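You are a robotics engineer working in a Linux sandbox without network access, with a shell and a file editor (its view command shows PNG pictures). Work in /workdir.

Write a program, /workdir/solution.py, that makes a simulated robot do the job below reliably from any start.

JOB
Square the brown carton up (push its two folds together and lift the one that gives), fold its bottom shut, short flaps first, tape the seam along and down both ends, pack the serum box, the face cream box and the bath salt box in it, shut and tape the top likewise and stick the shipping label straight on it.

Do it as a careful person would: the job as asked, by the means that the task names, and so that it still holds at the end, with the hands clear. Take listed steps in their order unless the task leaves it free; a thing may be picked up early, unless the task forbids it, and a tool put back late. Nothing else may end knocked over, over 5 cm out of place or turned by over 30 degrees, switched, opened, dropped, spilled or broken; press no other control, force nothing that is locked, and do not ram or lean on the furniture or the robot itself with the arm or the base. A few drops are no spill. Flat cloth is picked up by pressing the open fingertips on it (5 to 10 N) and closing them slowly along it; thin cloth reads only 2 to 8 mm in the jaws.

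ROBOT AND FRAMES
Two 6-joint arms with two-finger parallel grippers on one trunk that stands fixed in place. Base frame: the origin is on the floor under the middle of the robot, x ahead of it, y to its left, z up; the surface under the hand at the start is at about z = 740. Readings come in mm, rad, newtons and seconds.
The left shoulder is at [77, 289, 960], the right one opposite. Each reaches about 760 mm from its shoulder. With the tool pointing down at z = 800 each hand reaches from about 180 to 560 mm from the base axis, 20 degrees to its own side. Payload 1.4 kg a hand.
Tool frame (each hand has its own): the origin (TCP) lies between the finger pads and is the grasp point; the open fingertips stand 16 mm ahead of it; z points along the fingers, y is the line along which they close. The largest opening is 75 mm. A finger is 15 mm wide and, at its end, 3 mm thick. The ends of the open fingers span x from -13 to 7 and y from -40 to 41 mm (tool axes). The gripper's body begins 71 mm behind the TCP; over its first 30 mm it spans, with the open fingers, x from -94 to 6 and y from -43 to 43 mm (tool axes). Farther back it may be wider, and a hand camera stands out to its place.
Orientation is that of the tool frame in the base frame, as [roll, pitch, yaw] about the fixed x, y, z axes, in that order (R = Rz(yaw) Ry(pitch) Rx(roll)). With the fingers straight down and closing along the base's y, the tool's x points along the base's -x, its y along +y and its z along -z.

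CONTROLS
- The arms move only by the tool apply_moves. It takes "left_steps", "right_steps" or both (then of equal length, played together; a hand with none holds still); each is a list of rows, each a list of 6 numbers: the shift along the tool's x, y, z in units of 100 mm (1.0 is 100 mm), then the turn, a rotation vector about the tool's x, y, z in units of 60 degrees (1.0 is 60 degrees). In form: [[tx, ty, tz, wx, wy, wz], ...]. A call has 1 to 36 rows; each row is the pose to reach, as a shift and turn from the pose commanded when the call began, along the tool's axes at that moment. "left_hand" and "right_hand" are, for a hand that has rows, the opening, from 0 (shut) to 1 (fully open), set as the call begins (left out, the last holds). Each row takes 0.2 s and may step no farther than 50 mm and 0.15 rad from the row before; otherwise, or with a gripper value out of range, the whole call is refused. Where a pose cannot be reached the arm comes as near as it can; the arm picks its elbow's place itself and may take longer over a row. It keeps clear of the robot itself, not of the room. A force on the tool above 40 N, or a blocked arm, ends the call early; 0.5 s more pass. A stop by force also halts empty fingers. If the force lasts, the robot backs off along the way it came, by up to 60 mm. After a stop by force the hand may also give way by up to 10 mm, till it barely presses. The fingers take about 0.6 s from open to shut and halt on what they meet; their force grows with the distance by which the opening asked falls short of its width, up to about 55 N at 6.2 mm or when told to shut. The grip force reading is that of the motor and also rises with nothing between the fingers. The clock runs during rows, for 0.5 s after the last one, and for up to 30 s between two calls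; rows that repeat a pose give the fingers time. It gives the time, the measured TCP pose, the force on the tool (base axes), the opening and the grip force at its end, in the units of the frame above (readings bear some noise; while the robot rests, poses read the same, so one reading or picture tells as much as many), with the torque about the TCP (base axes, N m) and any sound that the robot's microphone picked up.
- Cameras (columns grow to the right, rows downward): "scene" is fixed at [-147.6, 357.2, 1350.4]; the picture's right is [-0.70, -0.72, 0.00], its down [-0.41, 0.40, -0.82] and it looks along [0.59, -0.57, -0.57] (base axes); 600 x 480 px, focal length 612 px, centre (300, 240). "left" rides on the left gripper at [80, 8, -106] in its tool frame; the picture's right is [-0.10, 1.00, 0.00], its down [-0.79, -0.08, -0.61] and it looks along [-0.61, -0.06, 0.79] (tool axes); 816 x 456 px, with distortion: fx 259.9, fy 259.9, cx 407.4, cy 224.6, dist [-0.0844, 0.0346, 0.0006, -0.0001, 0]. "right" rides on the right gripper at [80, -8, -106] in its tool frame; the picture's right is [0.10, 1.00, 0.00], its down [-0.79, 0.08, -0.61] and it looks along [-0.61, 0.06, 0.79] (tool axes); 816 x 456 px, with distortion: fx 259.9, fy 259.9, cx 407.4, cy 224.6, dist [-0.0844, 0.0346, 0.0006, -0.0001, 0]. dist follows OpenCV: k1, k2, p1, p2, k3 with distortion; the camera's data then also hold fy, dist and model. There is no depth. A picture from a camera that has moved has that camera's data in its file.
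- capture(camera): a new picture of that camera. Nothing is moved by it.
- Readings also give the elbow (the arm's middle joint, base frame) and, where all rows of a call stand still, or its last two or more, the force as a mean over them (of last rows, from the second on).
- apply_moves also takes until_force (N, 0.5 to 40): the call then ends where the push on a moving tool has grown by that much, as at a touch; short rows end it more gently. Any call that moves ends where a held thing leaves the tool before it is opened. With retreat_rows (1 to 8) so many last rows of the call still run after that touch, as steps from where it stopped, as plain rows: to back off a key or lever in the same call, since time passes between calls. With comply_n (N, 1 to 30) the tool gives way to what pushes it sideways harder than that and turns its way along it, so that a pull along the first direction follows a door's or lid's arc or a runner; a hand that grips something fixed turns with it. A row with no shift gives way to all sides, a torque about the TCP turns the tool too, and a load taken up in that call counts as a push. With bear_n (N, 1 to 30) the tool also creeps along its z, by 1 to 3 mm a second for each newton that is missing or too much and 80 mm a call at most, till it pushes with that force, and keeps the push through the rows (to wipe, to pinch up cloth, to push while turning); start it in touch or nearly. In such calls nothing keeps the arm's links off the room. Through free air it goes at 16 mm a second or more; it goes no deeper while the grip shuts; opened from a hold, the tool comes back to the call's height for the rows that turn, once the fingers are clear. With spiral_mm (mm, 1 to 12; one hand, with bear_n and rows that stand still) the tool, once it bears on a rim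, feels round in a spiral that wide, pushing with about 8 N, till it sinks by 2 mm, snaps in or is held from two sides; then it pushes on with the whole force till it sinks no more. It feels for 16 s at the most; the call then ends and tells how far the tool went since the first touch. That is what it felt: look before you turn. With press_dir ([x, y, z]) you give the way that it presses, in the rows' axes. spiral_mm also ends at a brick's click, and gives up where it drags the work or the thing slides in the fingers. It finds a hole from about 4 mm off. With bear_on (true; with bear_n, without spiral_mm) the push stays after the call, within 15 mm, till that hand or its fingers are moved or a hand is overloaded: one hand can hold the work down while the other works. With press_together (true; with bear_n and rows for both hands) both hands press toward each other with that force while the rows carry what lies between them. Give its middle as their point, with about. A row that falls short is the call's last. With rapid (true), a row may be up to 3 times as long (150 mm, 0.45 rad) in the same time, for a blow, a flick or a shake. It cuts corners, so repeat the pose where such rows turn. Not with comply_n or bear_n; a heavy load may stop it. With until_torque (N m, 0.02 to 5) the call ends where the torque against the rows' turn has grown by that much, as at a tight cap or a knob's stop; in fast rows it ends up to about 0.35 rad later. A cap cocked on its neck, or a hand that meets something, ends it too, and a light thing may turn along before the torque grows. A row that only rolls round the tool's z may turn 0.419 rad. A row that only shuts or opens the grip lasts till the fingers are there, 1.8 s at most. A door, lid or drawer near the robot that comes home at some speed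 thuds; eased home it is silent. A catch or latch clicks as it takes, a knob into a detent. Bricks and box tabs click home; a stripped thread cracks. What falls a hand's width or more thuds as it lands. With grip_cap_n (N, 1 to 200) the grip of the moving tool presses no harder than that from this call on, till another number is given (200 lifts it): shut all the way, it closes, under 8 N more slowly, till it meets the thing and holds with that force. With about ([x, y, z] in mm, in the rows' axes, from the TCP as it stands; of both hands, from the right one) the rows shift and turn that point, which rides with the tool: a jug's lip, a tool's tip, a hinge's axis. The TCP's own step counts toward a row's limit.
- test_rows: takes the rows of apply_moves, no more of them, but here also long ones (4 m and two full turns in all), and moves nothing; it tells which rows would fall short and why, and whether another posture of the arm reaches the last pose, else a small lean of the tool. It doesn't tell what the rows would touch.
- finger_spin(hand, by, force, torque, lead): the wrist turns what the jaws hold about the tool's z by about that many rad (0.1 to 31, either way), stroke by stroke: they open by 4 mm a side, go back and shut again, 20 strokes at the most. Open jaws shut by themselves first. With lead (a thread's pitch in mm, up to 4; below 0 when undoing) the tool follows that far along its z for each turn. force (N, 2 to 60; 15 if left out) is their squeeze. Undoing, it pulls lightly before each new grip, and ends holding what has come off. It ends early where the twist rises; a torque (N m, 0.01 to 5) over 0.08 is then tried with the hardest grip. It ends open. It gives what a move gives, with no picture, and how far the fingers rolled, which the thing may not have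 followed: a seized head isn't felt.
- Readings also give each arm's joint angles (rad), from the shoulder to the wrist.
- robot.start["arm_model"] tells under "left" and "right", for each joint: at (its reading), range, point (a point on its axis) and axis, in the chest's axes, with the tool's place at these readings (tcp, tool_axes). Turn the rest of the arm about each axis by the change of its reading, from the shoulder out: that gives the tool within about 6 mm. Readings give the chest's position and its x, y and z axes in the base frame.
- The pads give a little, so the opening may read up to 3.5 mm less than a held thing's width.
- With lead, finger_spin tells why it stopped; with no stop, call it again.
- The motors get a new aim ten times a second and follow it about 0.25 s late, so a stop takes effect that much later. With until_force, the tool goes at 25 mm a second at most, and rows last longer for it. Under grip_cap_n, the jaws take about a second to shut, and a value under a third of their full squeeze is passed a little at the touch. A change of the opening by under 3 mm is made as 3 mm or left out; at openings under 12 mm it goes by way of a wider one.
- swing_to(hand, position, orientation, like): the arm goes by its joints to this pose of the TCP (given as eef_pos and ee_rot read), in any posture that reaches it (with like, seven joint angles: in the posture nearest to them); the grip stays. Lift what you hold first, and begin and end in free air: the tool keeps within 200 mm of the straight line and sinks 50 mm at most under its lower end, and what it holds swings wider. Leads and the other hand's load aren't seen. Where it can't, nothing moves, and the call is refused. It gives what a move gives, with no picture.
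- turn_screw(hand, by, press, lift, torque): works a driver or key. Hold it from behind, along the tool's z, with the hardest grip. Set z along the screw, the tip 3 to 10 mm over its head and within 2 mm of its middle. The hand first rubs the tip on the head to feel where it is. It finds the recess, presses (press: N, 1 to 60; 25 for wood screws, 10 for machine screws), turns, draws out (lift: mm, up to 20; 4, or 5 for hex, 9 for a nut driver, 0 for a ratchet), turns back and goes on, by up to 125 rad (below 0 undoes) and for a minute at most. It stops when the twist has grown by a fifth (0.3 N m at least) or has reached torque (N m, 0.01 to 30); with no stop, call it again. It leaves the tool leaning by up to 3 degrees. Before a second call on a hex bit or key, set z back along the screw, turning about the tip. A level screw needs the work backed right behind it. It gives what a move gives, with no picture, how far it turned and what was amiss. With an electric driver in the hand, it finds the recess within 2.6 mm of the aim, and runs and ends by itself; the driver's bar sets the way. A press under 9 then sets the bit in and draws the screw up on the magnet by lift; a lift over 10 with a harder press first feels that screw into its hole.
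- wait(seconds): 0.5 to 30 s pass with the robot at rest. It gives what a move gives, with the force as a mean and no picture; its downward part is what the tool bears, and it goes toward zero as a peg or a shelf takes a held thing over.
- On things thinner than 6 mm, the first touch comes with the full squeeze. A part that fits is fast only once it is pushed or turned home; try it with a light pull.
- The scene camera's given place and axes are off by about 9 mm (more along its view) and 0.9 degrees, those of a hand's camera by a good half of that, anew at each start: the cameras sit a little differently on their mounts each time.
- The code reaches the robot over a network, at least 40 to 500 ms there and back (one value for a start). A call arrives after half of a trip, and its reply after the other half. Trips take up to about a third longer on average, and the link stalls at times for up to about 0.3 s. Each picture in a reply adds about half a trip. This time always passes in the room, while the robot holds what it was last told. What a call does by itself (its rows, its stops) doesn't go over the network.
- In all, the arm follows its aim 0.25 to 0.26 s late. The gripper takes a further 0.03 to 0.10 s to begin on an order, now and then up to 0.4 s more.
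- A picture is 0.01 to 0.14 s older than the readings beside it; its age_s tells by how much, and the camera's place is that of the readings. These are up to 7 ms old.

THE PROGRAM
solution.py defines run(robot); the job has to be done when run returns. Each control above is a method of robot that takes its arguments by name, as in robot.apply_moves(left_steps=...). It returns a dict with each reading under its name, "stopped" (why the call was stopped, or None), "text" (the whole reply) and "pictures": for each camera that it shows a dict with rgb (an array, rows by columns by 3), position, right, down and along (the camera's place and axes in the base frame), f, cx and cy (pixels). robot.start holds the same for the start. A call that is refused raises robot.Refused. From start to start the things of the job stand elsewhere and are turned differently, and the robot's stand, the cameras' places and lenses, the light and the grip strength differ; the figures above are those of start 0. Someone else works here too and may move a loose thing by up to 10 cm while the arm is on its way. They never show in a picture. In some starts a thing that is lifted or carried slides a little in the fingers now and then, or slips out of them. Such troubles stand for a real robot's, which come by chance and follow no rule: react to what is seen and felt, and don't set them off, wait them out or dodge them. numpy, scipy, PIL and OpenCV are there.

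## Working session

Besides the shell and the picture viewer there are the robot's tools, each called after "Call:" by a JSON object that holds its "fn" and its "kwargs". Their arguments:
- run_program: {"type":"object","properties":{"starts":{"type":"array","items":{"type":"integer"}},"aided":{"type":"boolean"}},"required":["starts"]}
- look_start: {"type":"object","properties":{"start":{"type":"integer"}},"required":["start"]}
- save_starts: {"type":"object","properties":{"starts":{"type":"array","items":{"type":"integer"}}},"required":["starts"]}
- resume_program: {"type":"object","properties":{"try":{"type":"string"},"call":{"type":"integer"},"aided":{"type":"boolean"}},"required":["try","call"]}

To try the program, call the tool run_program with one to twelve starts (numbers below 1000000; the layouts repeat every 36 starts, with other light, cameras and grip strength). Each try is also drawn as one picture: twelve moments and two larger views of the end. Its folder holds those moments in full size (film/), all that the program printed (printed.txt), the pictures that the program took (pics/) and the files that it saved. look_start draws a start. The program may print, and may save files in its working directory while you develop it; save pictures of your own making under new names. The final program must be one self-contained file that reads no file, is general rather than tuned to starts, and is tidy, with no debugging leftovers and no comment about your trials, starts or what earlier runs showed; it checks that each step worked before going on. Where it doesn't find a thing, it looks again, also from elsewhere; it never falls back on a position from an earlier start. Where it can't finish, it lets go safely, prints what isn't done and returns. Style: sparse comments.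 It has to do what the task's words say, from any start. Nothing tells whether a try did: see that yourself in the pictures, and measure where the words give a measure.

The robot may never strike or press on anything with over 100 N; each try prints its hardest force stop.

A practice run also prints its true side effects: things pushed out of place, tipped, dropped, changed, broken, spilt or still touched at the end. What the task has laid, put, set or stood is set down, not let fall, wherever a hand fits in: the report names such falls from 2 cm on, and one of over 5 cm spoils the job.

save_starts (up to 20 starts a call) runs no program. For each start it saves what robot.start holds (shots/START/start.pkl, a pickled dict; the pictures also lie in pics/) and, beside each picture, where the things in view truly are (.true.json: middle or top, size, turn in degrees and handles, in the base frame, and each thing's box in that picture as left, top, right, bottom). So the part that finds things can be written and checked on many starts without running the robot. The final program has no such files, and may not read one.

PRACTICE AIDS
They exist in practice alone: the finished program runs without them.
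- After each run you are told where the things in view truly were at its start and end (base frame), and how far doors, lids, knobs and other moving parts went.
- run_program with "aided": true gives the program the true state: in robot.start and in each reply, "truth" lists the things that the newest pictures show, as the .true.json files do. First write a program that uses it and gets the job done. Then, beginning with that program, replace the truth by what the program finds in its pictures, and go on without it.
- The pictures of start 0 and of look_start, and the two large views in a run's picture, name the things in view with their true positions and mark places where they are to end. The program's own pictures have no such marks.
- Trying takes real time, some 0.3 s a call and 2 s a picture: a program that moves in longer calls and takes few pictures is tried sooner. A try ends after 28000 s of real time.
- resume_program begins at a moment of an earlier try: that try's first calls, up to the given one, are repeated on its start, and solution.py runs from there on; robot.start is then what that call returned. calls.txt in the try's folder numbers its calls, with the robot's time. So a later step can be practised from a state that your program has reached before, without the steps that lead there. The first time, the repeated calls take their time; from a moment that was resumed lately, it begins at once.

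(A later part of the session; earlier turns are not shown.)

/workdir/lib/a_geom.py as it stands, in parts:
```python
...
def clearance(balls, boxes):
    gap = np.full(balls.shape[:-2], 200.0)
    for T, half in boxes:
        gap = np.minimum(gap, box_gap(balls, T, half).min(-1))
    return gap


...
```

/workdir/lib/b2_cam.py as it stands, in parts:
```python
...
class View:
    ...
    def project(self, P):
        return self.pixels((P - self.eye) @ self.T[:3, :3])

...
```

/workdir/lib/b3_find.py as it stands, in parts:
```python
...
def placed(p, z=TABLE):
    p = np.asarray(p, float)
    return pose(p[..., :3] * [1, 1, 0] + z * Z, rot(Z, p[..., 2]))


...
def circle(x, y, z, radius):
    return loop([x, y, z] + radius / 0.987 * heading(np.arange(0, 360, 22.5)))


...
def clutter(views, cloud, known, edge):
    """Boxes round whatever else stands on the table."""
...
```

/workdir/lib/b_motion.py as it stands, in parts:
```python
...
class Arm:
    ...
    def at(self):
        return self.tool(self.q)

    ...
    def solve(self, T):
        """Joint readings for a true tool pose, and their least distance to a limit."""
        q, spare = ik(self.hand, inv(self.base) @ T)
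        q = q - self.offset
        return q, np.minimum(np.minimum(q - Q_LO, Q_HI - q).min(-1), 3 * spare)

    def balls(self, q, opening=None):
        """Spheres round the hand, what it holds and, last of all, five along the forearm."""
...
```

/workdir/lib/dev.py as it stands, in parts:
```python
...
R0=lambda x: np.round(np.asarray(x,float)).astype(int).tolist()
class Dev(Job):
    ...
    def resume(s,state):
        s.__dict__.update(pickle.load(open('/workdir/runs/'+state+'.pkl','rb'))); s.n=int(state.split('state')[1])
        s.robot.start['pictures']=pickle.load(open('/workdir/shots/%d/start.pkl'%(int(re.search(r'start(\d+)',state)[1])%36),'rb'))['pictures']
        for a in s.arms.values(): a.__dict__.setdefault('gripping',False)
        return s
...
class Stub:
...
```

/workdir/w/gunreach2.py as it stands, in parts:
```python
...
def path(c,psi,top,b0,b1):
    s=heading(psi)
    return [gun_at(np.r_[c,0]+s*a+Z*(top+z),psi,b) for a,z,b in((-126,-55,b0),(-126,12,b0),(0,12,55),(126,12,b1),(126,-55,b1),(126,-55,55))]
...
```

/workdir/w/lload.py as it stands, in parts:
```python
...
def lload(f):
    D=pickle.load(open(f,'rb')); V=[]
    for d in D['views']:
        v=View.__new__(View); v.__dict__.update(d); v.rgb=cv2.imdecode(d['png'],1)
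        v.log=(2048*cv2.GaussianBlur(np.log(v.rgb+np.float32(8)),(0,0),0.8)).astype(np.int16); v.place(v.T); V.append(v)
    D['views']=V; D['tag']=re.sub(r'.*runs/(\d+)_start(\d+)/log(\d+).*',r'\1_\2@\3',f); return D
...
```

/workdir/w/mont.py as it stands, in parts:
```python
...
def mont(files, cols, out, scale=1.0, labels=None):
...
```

```bash
cd /workdir; sed -n 1,12p runs/092_start8/log.txt | cut -c1-200; sed -n 82,134p runs/092_start8/log.txt | cut -c1-260; echo; sed -n 249,275p runs/092_start17/log.txt | cut -c1-260; echo;  sed -n 74,86p runs/092_start0/log.txt | cut -c1-260; grep -H "leant" runs/09[0-2]*/log.txt | cut -c1-220
```

```text
[0] t=0 real=0 cpu=1    ===== finding the things
    side 40 -806.0
    gauge [8, -2] -0.5 edge 300.0
    flat carton [526, -103, -116] [-0.5, -2.7, -0.3] [0.66, 943.0, 0.43]
    gun [559, -513, 19] [2.1, -4.2, 2.4] [0.57, 528.0, 1.35]
    label [626, 180, -15] [0.5, 1.3, 0.0] [0.65, 234.0, 1.32]
    serum box [384, 184, -88] [-0.9, -0.2, -0.3] [0.65, 189.0, 1.13]
    bath salt box [510, 119, 27] [0.7, 0.5, 1.0] [0.73, 239.0, 1.23]
    face cream box [482, 285, 13] [0.2, 1.0, 0.3] [0.79, 165.0, 1.2]
[28] t=33.9 real=213 cpu=33    ===== squaring the carton up
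    parking [375.0, -593.0, 30.0] 2.2
    way right r:reac2.1,trun13.2,room3.4
[142] t=314.6 real=1015 cpu=56    ===== taping its bottom
   # 143 stopped in row 14 (right hand): the arm was blocked; the commanded pose is now the measured one the right forearm leant on something, up to 34 N
    RETRY stopped in row 14 (right hand): the arm was blocked; the commanded pose is now the measured one
   # 148  the right forearm leant on something, up to 9 N
[149] spot gun 50 [368, -599, 30] err [6, -8, 1] [0.51, 48.0, 0.84]
    way left l:reac2.3,trun13.2,othe3.3,room5.7
    way right r:reac1.6,trun13.2,othe4.5,room3.4
   # 150 stopped in row 4 (right hand): the arm was blocked; the commanded pose is now the measured one the right forearm leant on something, up to 19 N
    AGAIN stopped in row 4 (right hand): the arm was blocked; the commanded pose is now the measured one
[155] spot gun 50 [370, -593, 31] err [8, -2, 2] [0.55, 41.0, 0.59]
    way left l:reac2.3,trun13.2,othe3.3,room5.7
    way right r:reac1.6,trun13.2,othe4.5,room3.4
[158] t=337.0 track Carton [472, -222, -50, -1, 85, 88, 48, 43] err [4, -2, -1, -1, -2, -1, 2, -2] 0.55 178 1
[158] TAPE [0.05, 0.0, 0.0]
   # 159  the right forearm leant on something, up to 15 N
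[160] spot gun 50 [367, -598, 30] err [4, -7, 0] [0.62, 50.0, 0.62]
   # 161 stopped in row 2 (right hand): the arm was blocked; the commanded pose is now the measured one the right forearm leant on something, up to 17 N
    RETRY stopped in row 2 (right hand): the arm was blocked; the commanded pose is now the measured one
   # 166  the right forearm leant on something, up to 19 N
[167] spot gun 50 [368, -600, 31] err [6, -8, 1] [0.55, 47.0, 0.77]
    way left l:reac2.3,trun13.2,othe3.3,room5.7
    way right r:reac2.4,trun13.2,othe3.1,room4.6
   # 168  the right forearm leant on something, up to 15 N
[170] t=359.4 track Carton [471, -223, -49, 0, 86, 89, 49, 44] err [3, -3, 1, 0, -1, 0, 3, -1] 0.51 181 1
[170] TAPE [0.02, 0.0, 0.0]
   # 171  the right forearm leant on something, up to 17 N
[172] spot gun 50 [366, -600, 29] err [4, -9, 0] [0.59, 52.0, 0.68]
   # 173 stopped in row 3 (right hand): the arm was blocked; the commanded pose is now the measured one the right forearm leant on something, up to 28 N
    RETRY stopped in row 3 (right hand): the arm was blocked; the commanded pose is now the measured one
   # 178 stopped in row 4 (right hand): the arm was blocked; the commanded pose is now the measured one the right forearm leant on something, up to 10 N
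[181] spot gun 50 [368, -596, 30] err [6, -5, 0] [0.58, 54.0, 0.69]
    way left l:reac2.3,trun13.2,othe3.2,room5.7
    way right r:reac1.9,trun13.2,othe2.6,room4.4
[184] t=385.2 track Carton [471, -223, -50, -1, 87, 89, 47, 45] err [3, -3, 0, -1, 0, 0, 1, 0] 0.52 171 1
[184] TAPE [0.02, 0.0, 0.0]
   # 185 stopped in row 34 (right hand): the arm was blocked (forearm on something outside); the commanded pose is now the measured one the right forearm leant on something, up to 24 N
    RETRY stopped in row 34 (right hand): the arm was blocked (forearm on something outside); the commanded pose is now the measured one
   # 190 stopped in row 5 (right hand): the arm was blocked; the commanded pose is now the measured one the right forearm leant on something, up to 11 N
[193] spot gun 50 [368, -596, 30] err [6, -5, 1] [0.58, 50.0, 0.84]
    way left l:reac2.3,trun13.2,othe3.2,room5.7
    way right r:reac1.6,trun13.2,othe4.5,room3.4
[196] t=408.0 track Carton [472, -221, -50, -1, 84, 88, 48, 44] err [3, -1, 0, -1, -2, -1, 2, -2] 0.54 180 1
[196] TAPE [0.05, 0.0, 0.0]
taping its bottom failed: it did not work in several tries
[196] t=408.0 real=1244 cpu=66    ===== letting go
[199] t=413.9 real=1257 cpu=66    ===== setting the box down
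[199] t=413.9 real=1257 cpu=66    ===== laying the tape gun down
[199] t=413.9 real=1257 cpu=66    ===== putting the tape gun back
    way right r:reac2.1,trun13.2,room3.2
[201] spot gun 50 [374, -593, 30] err [12, -2, 0] [0.75, 47.0, 0.79]
[203] t=422.9 gun gripped | l p=[299,381,977] e=[-1,1,-3]/1 W=[0,0,2] o=14.0 | r p=[313,-644,760] e=[0,3,-2]/0 W=[0,0,1] o=21.8
[210] spot gun 50 [555, -510, 19] err [10, -2, 0] [0.74, 47.0, 0.8]
[210] t=431.9 real=1312 cpu=66    ===== clearing the hands

[414] t=994.7 real=3010 cpu=93    ===== taping its top
[416] spot gun 50 [360, -699, 22] err [10, -5, 1] [0.62, 35.0, 0.41]
[418] t=1004.4 gun gripped | l p=[297,381,982] e=[-3,1,2]/0 W=[1,0,-2] o=0.0 | r p=[314,-738,765] e=[-1,-2,3]/1 W=[1,0,-1] o=21.8
    way left l:reac3.8,trun9.2,arm7.5,gun3.7,room4.1
    way left l:reac2.1,trun13.2,slop1.6,arm1.3,gun0.9,room2.0
[421] confirm [1, -1, 0] 0.66 56 true [-2, 1, 0]
[422] t=1012.8 halfway | l p=[415,-157,877] e=[-2,1,1]/1 W=[0,-1,-8] o=74.9 | r p=[316,-737,841] e=[1,-1,-1]/1 W=[0,0,0] o=21.8
[423] t=1014.2 held | l p=[414,-157,858] e=[-3,1,-2]/1 W=[2,-2,-13] o=26.0 | r p=[316,-737,841] e=[1,-1,-1]/1 W=[0,0,0] o=21.8
   # 424 stopped in row 5 (right hand): the held thing left the tool; the commanded pose is now the measured one
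    RETRY stopped in row 5 (right hand): the held thing left the tool; the commanded pose is now the measured one
    way right r:reac2.1,trun13.2,othe12.6,room5.7
[434] spot gun 130 [390, -730, 17] err None [0.74, 52.0, 1.16]
    way left l:reac2.0,trun7.5,othe3.1,room4.8
    way right r:reac1.8,trun13.2,othe4.0,room4.0
[437] t=1038.0 track Sealed [471, -216, -48, 0, 90, 90, 90, 90] err [3, -2, 0, 2, 0, -3, 39, 39] 0.58 128 1
[437] TAPE [0.0, 0.0, 0.17]
   # 438 stopped in row 20 (right hand): the arm was blocked; the commanded pose is now the measured one the right forearm leant on something, up to 19 N
    RETRY stopped in row 20 (right hand): the arm was blocked; the commanded pose is now the measured one
[444] spot gun 50 [390, -733, 17] err [10, -7, 1] [0.68, 46.0, 0.59]
    way left l:reac2.0,trun9.9,othe3.4,room5.0
    way right r:reac2.0,trun13.2,othe4.1,room4.5
[447] t=1057.2 track Carton [470, -213, -49, -3, 89, 94, 51, 51] err [3, 1, 0, 0, -1, 0, 0, -1] 0.61 176 1
[447] TAPE [0.0, 0.0, 0.17]
    parking [365.0, -723.1, 10.0] 1.5
    way right r:reac1.5,trun13.2,room3.0
[449] spot gun 50 [390, -732, 17] err [10, -6, 1] [0.54, 28.0, 0.37]
[451] t=1069.2 gun gripped | l p=[298,379,980] e=[-2,-1,0]/0 W=[0,0,0] o=0.0 | r p=[321,-773,769] e=[2,-1,7]/0 W=[1,-1,-2] o=21.8

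[127] t=275.7 track Carton [467, -218, -48, 3, 2, 0, -13, -14] err [2, -1, 0, 0, 1, -2, -1, -2] 0.39 153 5
[129] t=286.2 in | l p=[370,-166,894] e=[0,-3,7]/1 W=[1,0,-3] o=74.9 | r p=[508,-327,890] e=[-6,1,1]/2 W=[1,-1,-2] o=74.3
   # 130 stopped in row 1 (right hand): the held thing left the tool; the commanded pose is now the measured one
[133] t=291.5 pinched | l p=[368,-162,891] e=[-2,1,3]/1 W=[1,-1,-3] o=15.3 | r p=[513,-329,887] e=[-1,-1,-2]/1 W=[0,0,-1] o=15.3
    way left l:reac1.5,trun13.2,othe4.5,room4.2
    way right r:reac2.6,trun13.2,othe1.3,room5.7
   # 137 stopped in row 10 (right hand): the arm was blocked; the commanded pose is now the measured one
    AGAIN stopped in row 10 (right hand): the arm was blocked; the commanded pose is now the measured one
    way left l:reac1.5,trun13.2,othe4.5,room4.2
    way right r:reac2.6,trun13.2,othe1.3,room5.7
[145] t=306.8 track Carton [468, -222, -46, 2, 94, 95, -12, -17] err [-1, -5, 0, 0, -1, -1, 0, -4] 0.34 181 5
    way left l:reac1.8,trun2.2,flap1.4,room4.4
[147] confirm [-1, 2, 0] 0.63 16 true [1, 5, 0]
runs/091_start3/log.txt:   # 40  left hand out of reach, approached as far as the arm can: row 20 (row 20: the arm would meet the other arm; short by 18.0 mm and 0.035 rad) the right forearm leant on something, up to 7 N
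runs/092_start17/log.txt:   # 438 stopped in row 20 (right hand): the arm was blocked; the commanded pose is now the measured one the right forearm leant on something, up to 19 N
runs/092_start3/log.txt:   # 40  the left forearm leant on something, up to 9 N
runs/092_start3/log.txt:   # 43  the left forearm leant on something, up to 4 N
runs/092_start8/log.txt:   # 143 stopped in row 14 (right hand): the arm was blocked; the commanded pose is now the measured one the right forearm leant on something, up to 34 N
runs/092_start8/log.txt:   # 148  the right forearm leant on something, up to 9 N
runs/092_start8/log.txt:   # 150 stopped in row 4 (right hand): the arm was blocked; the commanded pose is now the measured one the right forearm leant on something, up to 19 N
runs/092_start8/log.txt:   # 159  the right forearm leant on something, up to 15 N
runs/092_start8/log.txt:   # 161 stopped in row 2 (right hand): the arm was blocked; the commanded pose is now the measured one the right forearm leant on something, up to 17 N
runs/092_start8/log.txt:   # 166  the right forearm leant on something, up to 19 N
runs/092_start8/log.txt:   # 168  the right forearm leant on something, up to 15 N
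runs/092_start8/log.txt:   # 171  the right forearm leant on something, up to 17 N
runs/092_start8/log.txt:   # 173 stopped in row 3 (right hand): the arm was blocked; the commanded pose is now the measured one the right forearm leant on something, up to 28 N
runs/092_start8/log.txt:   # 178 stopped in row 4 (right hand): the arm was blocked; the commanded pose is now the measured one the right forearm leant on something, up to 10 N
runs/092_start8/log.txt:   # 185 stopped in row 34 (right hand): the arm was blocked (forearm on something outside); the commanded pose is now the measured one the right forearm leant on something, up to 24 N
runs/092_start8/log.txt:   # 190 stopped in row 5 (right hand): the arm was blocked; the commanded pose is now the measured one the right forearm leant on something, up to 11 N
```

View /workdir/runs/092_start8/film.png

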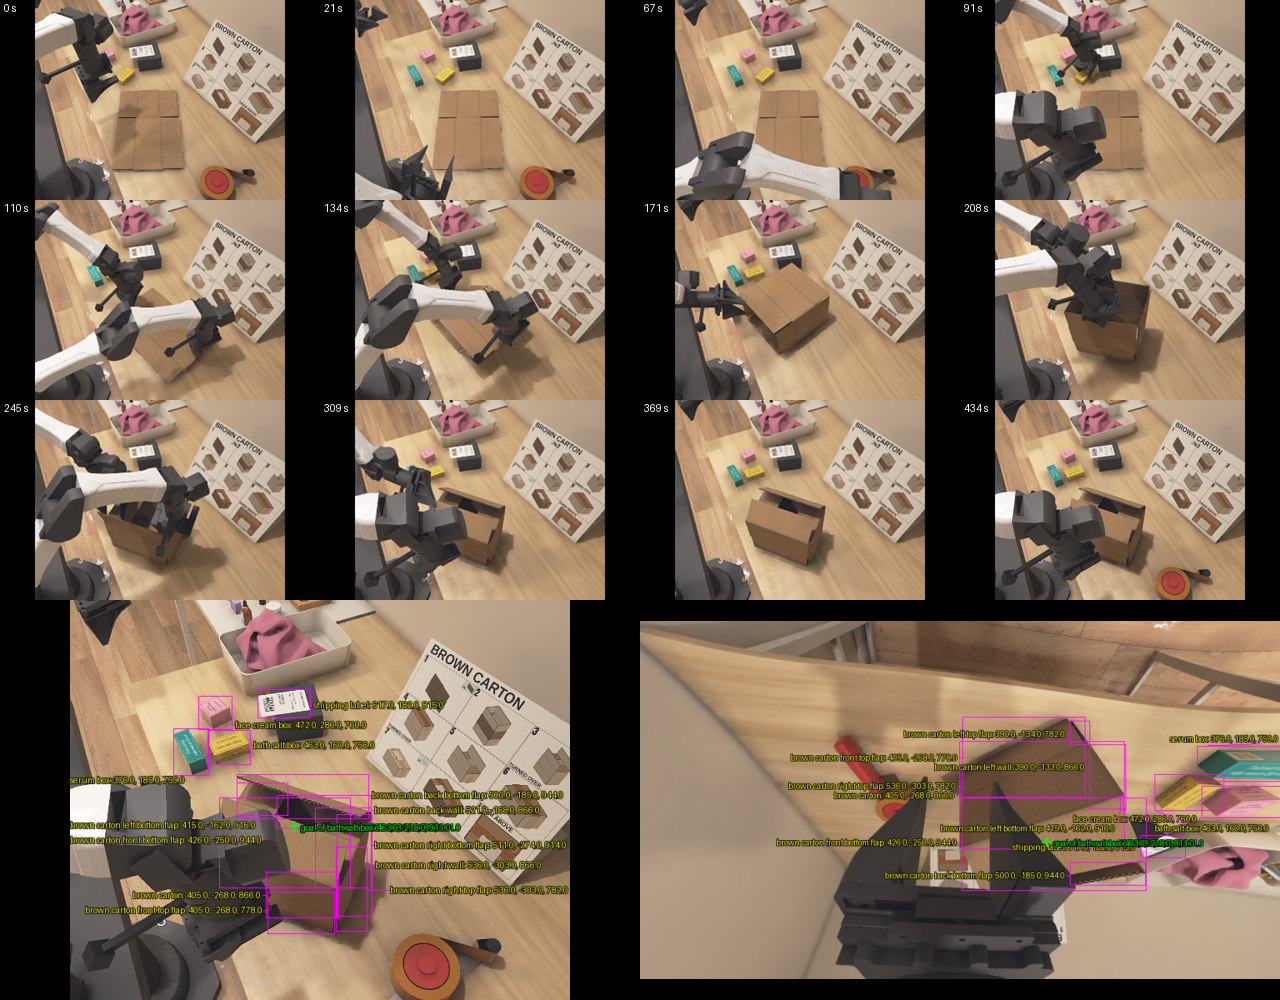

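```bash
cd /workdir/w; cat ../lib/b3_find.py | sed -n 150,255p; cat lload.py; cat > t_arm.py <<'E'
import sys; sys.path.insert(0,'/workdir/lib')
from dev import *
for st in ('092_start8/state149','092_start8/state160','092_start17/state444','092_start17/state416'):
    j=Dev(Stub()).resume(st); a=j.right
    print(st,'wall',j.clutter[-1][0][1,3]+100,'tcp',R0(a.at[:3,3]),'q',np.round(a.q,2)); B=a.balls(a.q); print(R0(B[-10:]))
    T=placed(j.places['gun'])@TAPING; q=a.solve(T)[0]; print(R0(a.balls(q)[-10:]), clearance(a.balls(q),j.clutter[-1:]))
E
python t_arm.py
```

```text
def flat_shape():
    edges = [[[260, -50, 12], [260, 50, 12]], [[-110, -50, 5], [-110, 50, 5]]]
    for s in (-1, 1):
        edges += [[[44, 126 * s, 12], [256, 126 * s, 12]], [[-106, 122 * s, 5], [36, 122 * s, 11]], [[43, 55 * s, 12], [43, 124 * s, 12]],
                  [[37, 55 * s, 11], [37, 120 * s, 11]], [[257, 55 * s, 12], [257, 124 * s, 12]], [[-107, 55 * s, 5], [-107, 120 * s, 5]]]
    return Shape(edges)


def gun_shape():
    edges, solid = block(-152, -32.5, -28.5, -6, 12.5, 45.5)
    patches = patch("red", 0.6, [18, 37, 56], [-11, 8, 27], 52) + patch("red", 0.6, range(-145, -35, 15), [-25, -9], 29)
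    return Shape(np.r_[circle(37.3, 7.8, 52, 37), circle(37.3, 7.8, 52, 54), edges], [solid],
                 patches + patch("red", -0.5, range(-145, -35, 15), [-45, 11], 29), 360, "tint")


def label_shape(z=75, dark=0.3):
    """Its x points from the free end into the dark feeder."""
    patches = patch("white", 1 - dark, range(-50, 51, 20), [-33, -11, 11, 33], z) + patch("dark", dark, range(-15, 16, 15), [-48, 48], z)
    return Shape(rectangle(-57, 57, -38, 38, z), [], patches, 180, "plain")


SHAPES = {"flat carton": flat_shape(), "gun": gun_shape(), "label": label_shape(), "serum box": box_shape("serum box", "teal"),
          "bath salt box": box_shape("bath salt box", "yellow"), "face cream box": box_shape("face cream box", "pink")}

SURVEY = np.radians([[-18, 8, 90, 77, 88, -18], [48, -7, 147, 45, 145, -54], [15, 44, 69, 69, 125, -108], [19, 2, 125, 33, 59, -100],
                     [-53, 3, 141, 49, 27, 103], [5, 43, 74, 64, 55, 109], [27, -7, 155, -26, 88, 99], [3, 14, 80, 64, 91, 3],
                     [28, 17, 79, 73, 96, 28]])
OUTLINES = {"flat carton": ([75, 0, 6], [185, 126, 6]), "gun": ([0, 0, 28], [155, 65, 28]), "label": ([14, 0, 38], [74, 60, 38]),
            **{name: (size * Z / 2, size / 2) for name, size in SIZES.items()}}


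def outline(name, p):
    middle, half = OUTLINES[name]
    return placed(p) @ pose(middle), np.array(half, float)


def find(views, name, near, span, turn, solids=()):
    """A thing's state, and how well the pictures bear it out."""
    shape = SHAPES[name]
    plain = [v.filtered(shape.look) for v in views]
    p, score = search(views if shape.look == "tint" else plain, shape, np.array(near, float), span, turn, 1)[0]
    p, share, count = max((fit(plain, shape.model, p + d * Z, shape.spread, solids, (10, 7, 5, 3.5)) for d in (0, -4, 4)), key=lambda f: f[1])
    if name == "label":
        p[2] = wrap(p[2], 180)
    return p, share, count, score


def balance(views):
    """Takes each camera's colour of the table."""
    xs, ys = np.arange(300, 700, 10.0), np.arange(-500, 200, 10.0)
    for arm in {v.arm for v in views}:
        seen = [colour[valid] for colour, valid in (v.from_above(xs, ys, TABLE) for v in views if v.arm is arm)]
        red, blue, green = np.median([np.median(c, 0) for c in seen if len(c) > 100], 0)
        arm.wood = arm.wood + np.float32([red + green, green, blue + green])


def levelling(views, places):
    """The move of the whole calibration that puts the things on a level table at its height."""
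    tilt = lambda x: pose([450, -150, TABLE + x[0]], rot(X, x[1]) @ rot(Y, x[2])) @ pose([-450, 150, -TABLE])

    def model(x):
        edges, solids = zip(*(SHAPES[name].model(p) for name, p in zip(places, x[3:].reshape(-1, 3))))
        return carried(tilt(x), np.concatenate(edges), itertools.chain(*solids))

    x = fit(views, model, np.r_[0, 0, 0, np.ravel(list(places.values()))], np.r_[8, 0.6, 0.6, [10] * 3 * len(places)], (), (10, 7, 5, 3.5, 3.5))[0]
    return inv(tilt(x))


def straightness(layer):
    """For each row of a layer, its greatest mean along a line that is nearly that row."""
    rows, columns = np.indices(layer.shape)
    lines = (np.stack([columns, rows + k * (columns - columns.mean())], -1) for k in np.linspace(-0.06, 0.06, 25))
    return np.max([pick_pixels(layer, line).mean(1) for line in lines], 0)


def table_edges(views):
    """The x of the table's edge toward the robot, and the y of its right edge, where a wall may stand."""
    xs, ys = np.arange(120, 380, 2.0), np.arange(-600, 300, 2.0)
    front = xs[straightness(top_view(views, xs, ys, TABLE)[0]).argmax()]
    xs, ys = np.arange(front + 20, 650, 3.0), np.arange(-980, -750, 3.0)
    score = straightness(-top_view(views, xs, ys, TABLE)[0].T.copy())
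    trace('side', int(100 * score.max()), ys[score.argmax()])  #D
    return front, ys[score.argmax() if score.max() > 0.16 else 0]


def clutter(views, cloud, known, edge):
    """Boxes round whatever else stands on the table."""
    res = 5.0
    xs, ys = np.arange(edge + 20, 1000, res), np.arange(-750, 600, res)
    tiles = [v.from_above(xs, ys, TABLE + 10, [(T, half * [1.1, 1.1, 2.2]) for T, half in known]) for v in views]
    odd = sum(valid * (np.linalg.norm(c[..., :2], axis=-1) > 0.13) for c, valid in tiles) / (sum(valid for _, valid in tiles) + 1) > 0.55
    cells = np.stack(np.broadcast_arrays(xs[:, None], ys[None], TABLE + 5, 25.0), -1)[..., None, :]
    odd = cv2.morphologyEx((odd & (clearance(cells, known) > 0)).astype(np.uint8), cv2.MORPH_OPEN, np.ones((3, 3)))
    count, labels = cv2.connectedComponents(cv2.morphologyEx(odd, cv2.MORPH_CLOSE, np.ones((5, 5))))
    boxes = []
    for k in range(1, count):
        if (labels == k).sum() * res ** 2 > 9000:
            (x, y), size, yaw = cv2.minAreaRect(cells[labels == k][:, 0, :2].astype(np.float32))
            T, half = box([x, y, TABLE], rot(Z, yaw), np.r_[np.array(size) / 2 + 5, 400])
            P = cloud[box_gap(np.c_[cloud, 0 * cloud[:, 0]], T, half) < 0] - TABLE * Z
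            boxes.append((T, np.r_[half[:2], 90]))
            if len(P) > 20:
                lean, top = np.clip(np.polyfit(P[:, 2], P[:, 0], 1)[0], 0, 0.5), 1.3 * np.percentile(P[:, 2], 90)
                boxes += [(shifted(T, lean * low * X), np.r_[half[:2], min(low + 70, top)]) for low in np.arange(90, top, 70)]
    return boxes
import sys; sys.path.insert(0,'/workdir/lib'); sys.path.insert(0,'/workdir/w')
from dev import *
import glob,re
from vload import draw,crop
from mont import mont
np.set_printoptions(precision=1,suppress=True,linewidth=200)
def lload(f):
    D=pickle.load(open(f,'rb')); V=[]
    for d in D['views']:
        v=View.__new__(View); v.__dict__.update(d); v.rgb=cv2.imdecode(d['png'],1)
        v.log=(2048*cv2.GaussianBlur(np.log(v.rgb+np.float32(8)),(0,0),0.8)).astype(np.int16); v.place(v.T); V.append(v)
    D['views']=V; D['tag']=re.sub(r'.*runs/(\d+)_start(\d+)/log(\d+).*',r'\1_\2@\3',f); return D
def logs(kind,pat='*'):
    return sorted(glob.glob(f'/workdir/runs/{pat}/log*_{kind}.pkl'),key=lambda f:[int(x) for x in re.findall(r'\d+',f)])
092_start8/state149 wall -806.0 tcp [297, -630, 889] q [-1.2  0.7  1.4  1.3  1.1  1.4]
[[222, -686, 976, 36], [207, -700, 1017, 46], [322, -630, 1036, 24], [294, -647, 1023, 9], [270, -660, 1009, 9], [211, -714, 1090, 46], [190, -657, 1108, 38], [169, -600, 1126, 38], [148, -543, 1143, 45], [127, -487, 1161, 55]]
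[[255, -679, 852, 36], [238, -689, 894, 46], [356, -621, 908, 24], [327, -638, 896, 9], [304, -651, 884, 9], [239, -692, 968, 46], [218, -647, 1007, 38], [197, -602, 1046, 38], [176, -557, 1085, 45], [155, -512, 1124, 55]] 68.17413330078125
092_start8/state160 wall -806.0 tcp [322, -641, 831] q [-1.2  0.8  1.4  1.   1.1  1.4]
[[246, -691, 922, 36], [230, -702, 963, 46], [343, -626, 977, 24], [315, -645, 966, 9], [293, -660, 953, 9], [232, -707, 1037, 46], [210, -655, 1064, 38], [187, -603, 1091, 38], [165, -550, 1118, 45], [142, -498, 1145, 55]]
[[254, -683, 852, 36], [238, -693, 894, 46], [354, -623, 908, 24], [325, -640, 896, 9], [302, -654, 884, 9], [239, -697, 968, 46], [218, -651, 1006, 38], [197, -606, 1044, 38], [176, -560, 1082, 45], [155, -514, 1121, 55]] 63.13818359375
092_start17/state444 wall -902.0 tcp [330, -762, 831] q [-1.3  1.2  0.6  1.3  1.1  1.5]
[[242, -792, 919, 36], [223, -798, 960, 46], [351, -756, 978, 24], [320, -766, 965, 9], [294, -774, 952, 9], [223, -799, 1034, 46], [203, -739, 1038, 38], [183, -679, 1042, 38], [164, -619, 1046, 45], [144, -560, 1050, 55]]
[[255, -788, 852, 36], [237, -794, 894, 46], [367, -754, 908, 24], [335, -764, 896, 9], [309, -772, 884, 9], [236, -792, 968, 46], [215, -735, 984, 38], [195, -677, 1000, 38], [174, -620, 1016, 45], [153, -563, 1032, 55]] 56.41436767578125
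092_start17/state416 wall -902.0 tcp [284, -748, 827] q [-1.3  1.1  0.9  1.2  1.1  1.4]
[[200, -781, 917, 36], [181, -789, 959, 46], [307, -738, 974, 24], [277, -750, 962, 9], [251, -761, 949, 9], [183, -793, 1033, 46], [167, -733, 1045, 38], [152, -673, 1057, 38], [137, -613, 1068, 45], [122, -553, 1080, 55]]
[[229, -770, 852, 36], [211, -778, 894, 46], [337, -727, 908, 24], [306, -739, 896, 9], [281, -750, 884, 9], [212, -780, 968, 46], [194, -724, 991, 38], [176, -668, 1014, 38], [158, -613, 1037, 45], [141, -557, 1061, 55]] 75.7625732421875
```

```bash
cd /workdir/w; cat mont.py; cat > t_v.py <<'E'
from lload import *
out=[]
for f,ks in (('092_start8/log28_survey.pkl',(5,7,17,19)),('092_start8/log149_spot.pkl',(0,)),('092_start17/log444_spot.pkl',(0,))):
    D=lload('/workdir/runs/'+f); y=D['things'][[i for i,t in enumerate(D['things']) if t[1][0]==800][0]][0][1,3]+100
    for k in ks:
        v=D['views'][k]; im=v.rgb.copy()
        for z,col in ((740,(255,0,0)),(1000,(0,255,0))):
            for x in range(0,900,10):
                p=v.project(np.array([[x,y,z]],float))[0]
                if np.isfinite(p).all() and abs(p).max()<2000: cv2.circle(im,(int(p[0]),int(p[1])),1,col,-1)
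        out.append(im)
im=np.vstack([np.hstack(out[i:i+2]) for i in range(0,6,2)]); cv2.imwrite('a.png',im[...,::-1])
E
python t_v.py
```

```text
import sys, numpy as np, cv2
def mont(files, cols, out, scale=1.0, labels=None):
    ims=[cv2.imread(f) if isinstance(f,str) else f for f in files]
    ims=[cv2.resize(i,None,fx=scale,fy=scale,interpolation=cv2.INTER_AREA if scale<1 else cv2.INTER_CUBIC) for i in ims]
    h=max(i.shape[0] for i in ims); w=max(i.shape[1] for i in ims)
    rows=(len(ims)+cols-1)//cols
    M=np.zeros((rows*h,cols*w,3),np.uint8)
    for k,i in enumerate(ims):
        r,c=divmod(k,cols); M[r*h:r*h+i.shape[0],c*w:c*w+i.shape[1]]=i
        if labels: cv2.putText(M,str(labels[k]),(c*w+4,r*h+18),0,0.6,(0,255,0),2)
    cv2.imwrite(out,M)
if __name__=='__main__':
    out=sys.argv[1]; cols=int(sys.argv[2]); sc=float(sys.argv[3]); fs=sys.argv[4:]
    mont(fs,cols,out,sc,[f.split('/')[-1].split('.')[0] for f in fs])
```

View /workdir/w/a.png

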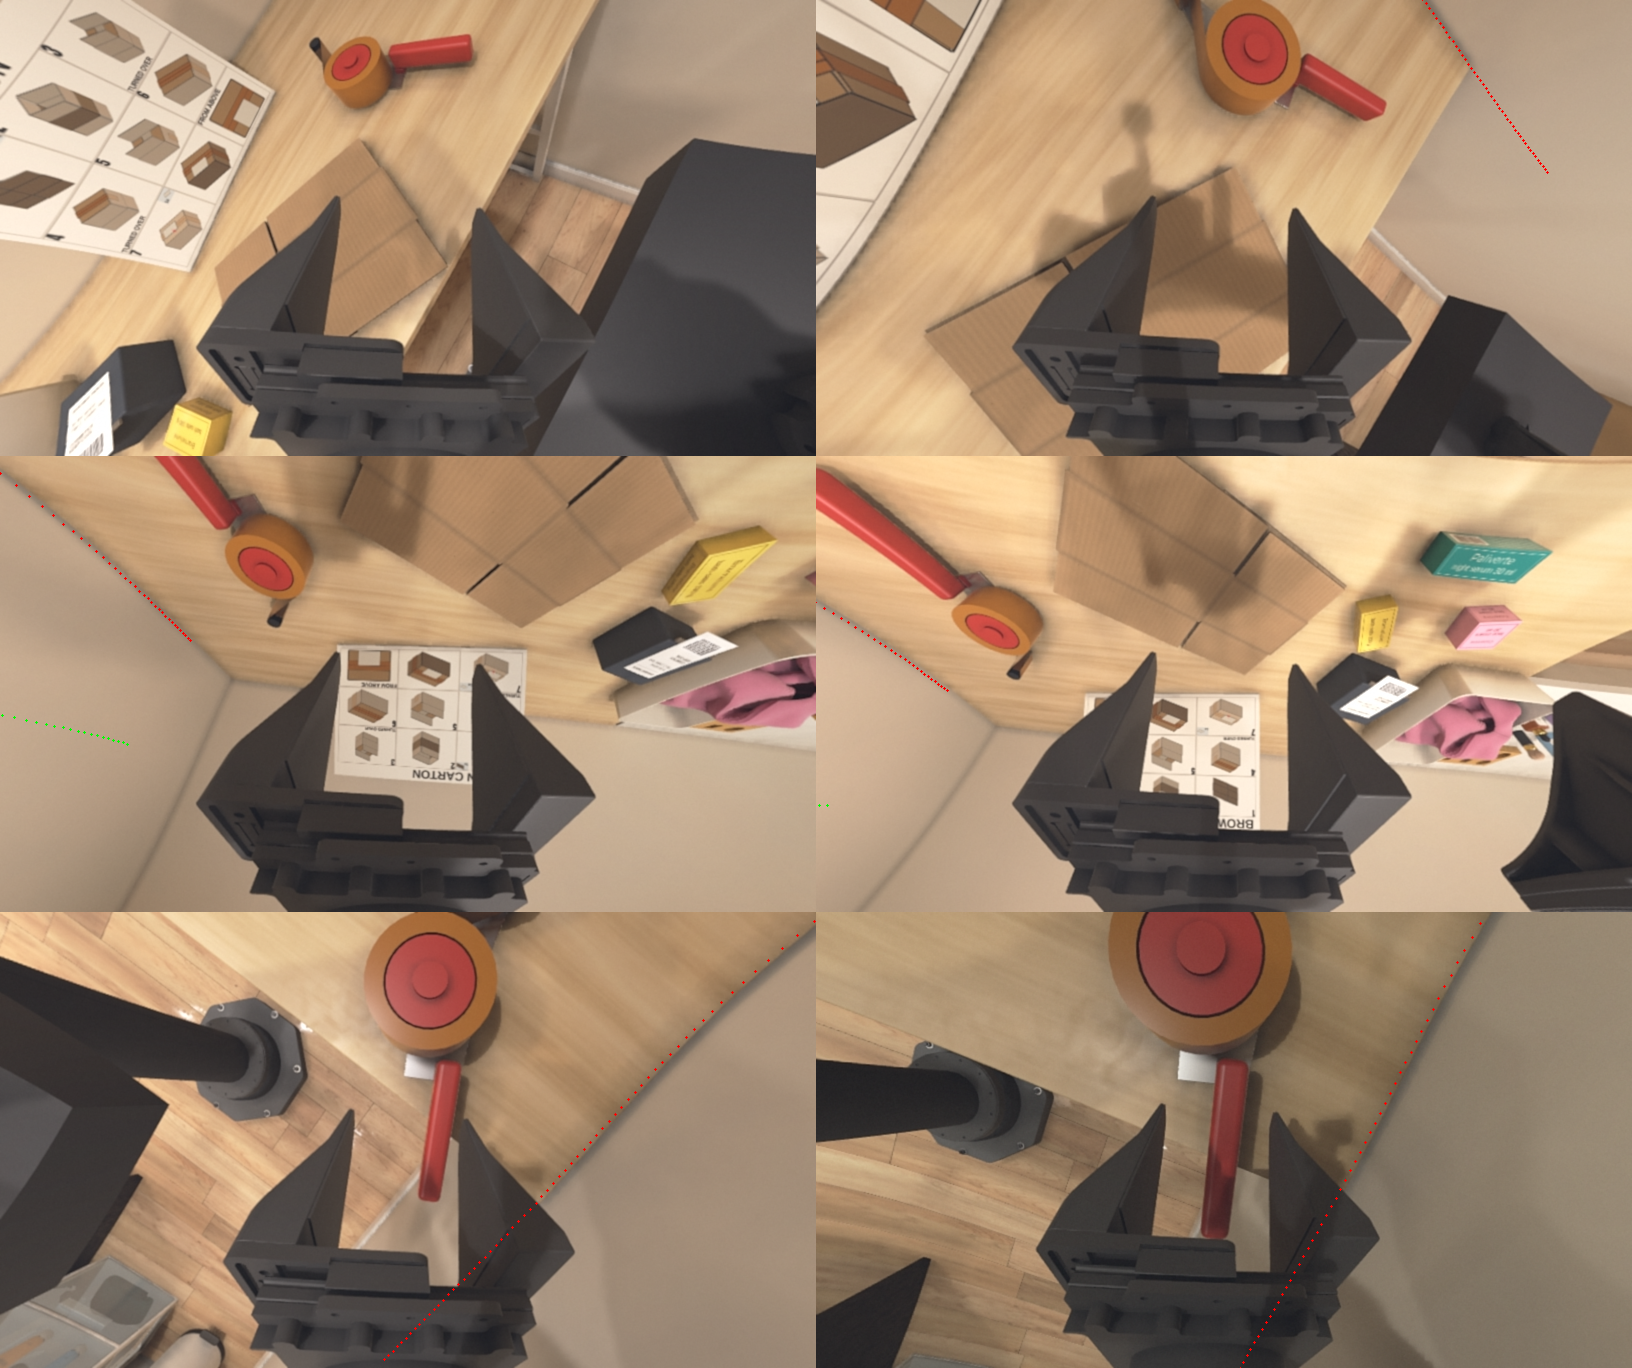

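```bash
cd /workdir/w; ls ../runs/092_start8/film; python - <<'E'
import glob,cv2,numpy as np
fs=sorted(glob.glob('/workdir/runs/092_start8/film/*'))
from mont import mont
mont([fs[4],fs[5],fs[8],fs[2]],2,'a.png',1.3)
E
```

```text
00_0s.png
01_21s.png
02_67s.png
03_91s.png
04_110s.png
05_134s.png
06_171s.png
07_208s.png
08_245s.png
09_309s.png
10_369s.png
11_434s.png
```

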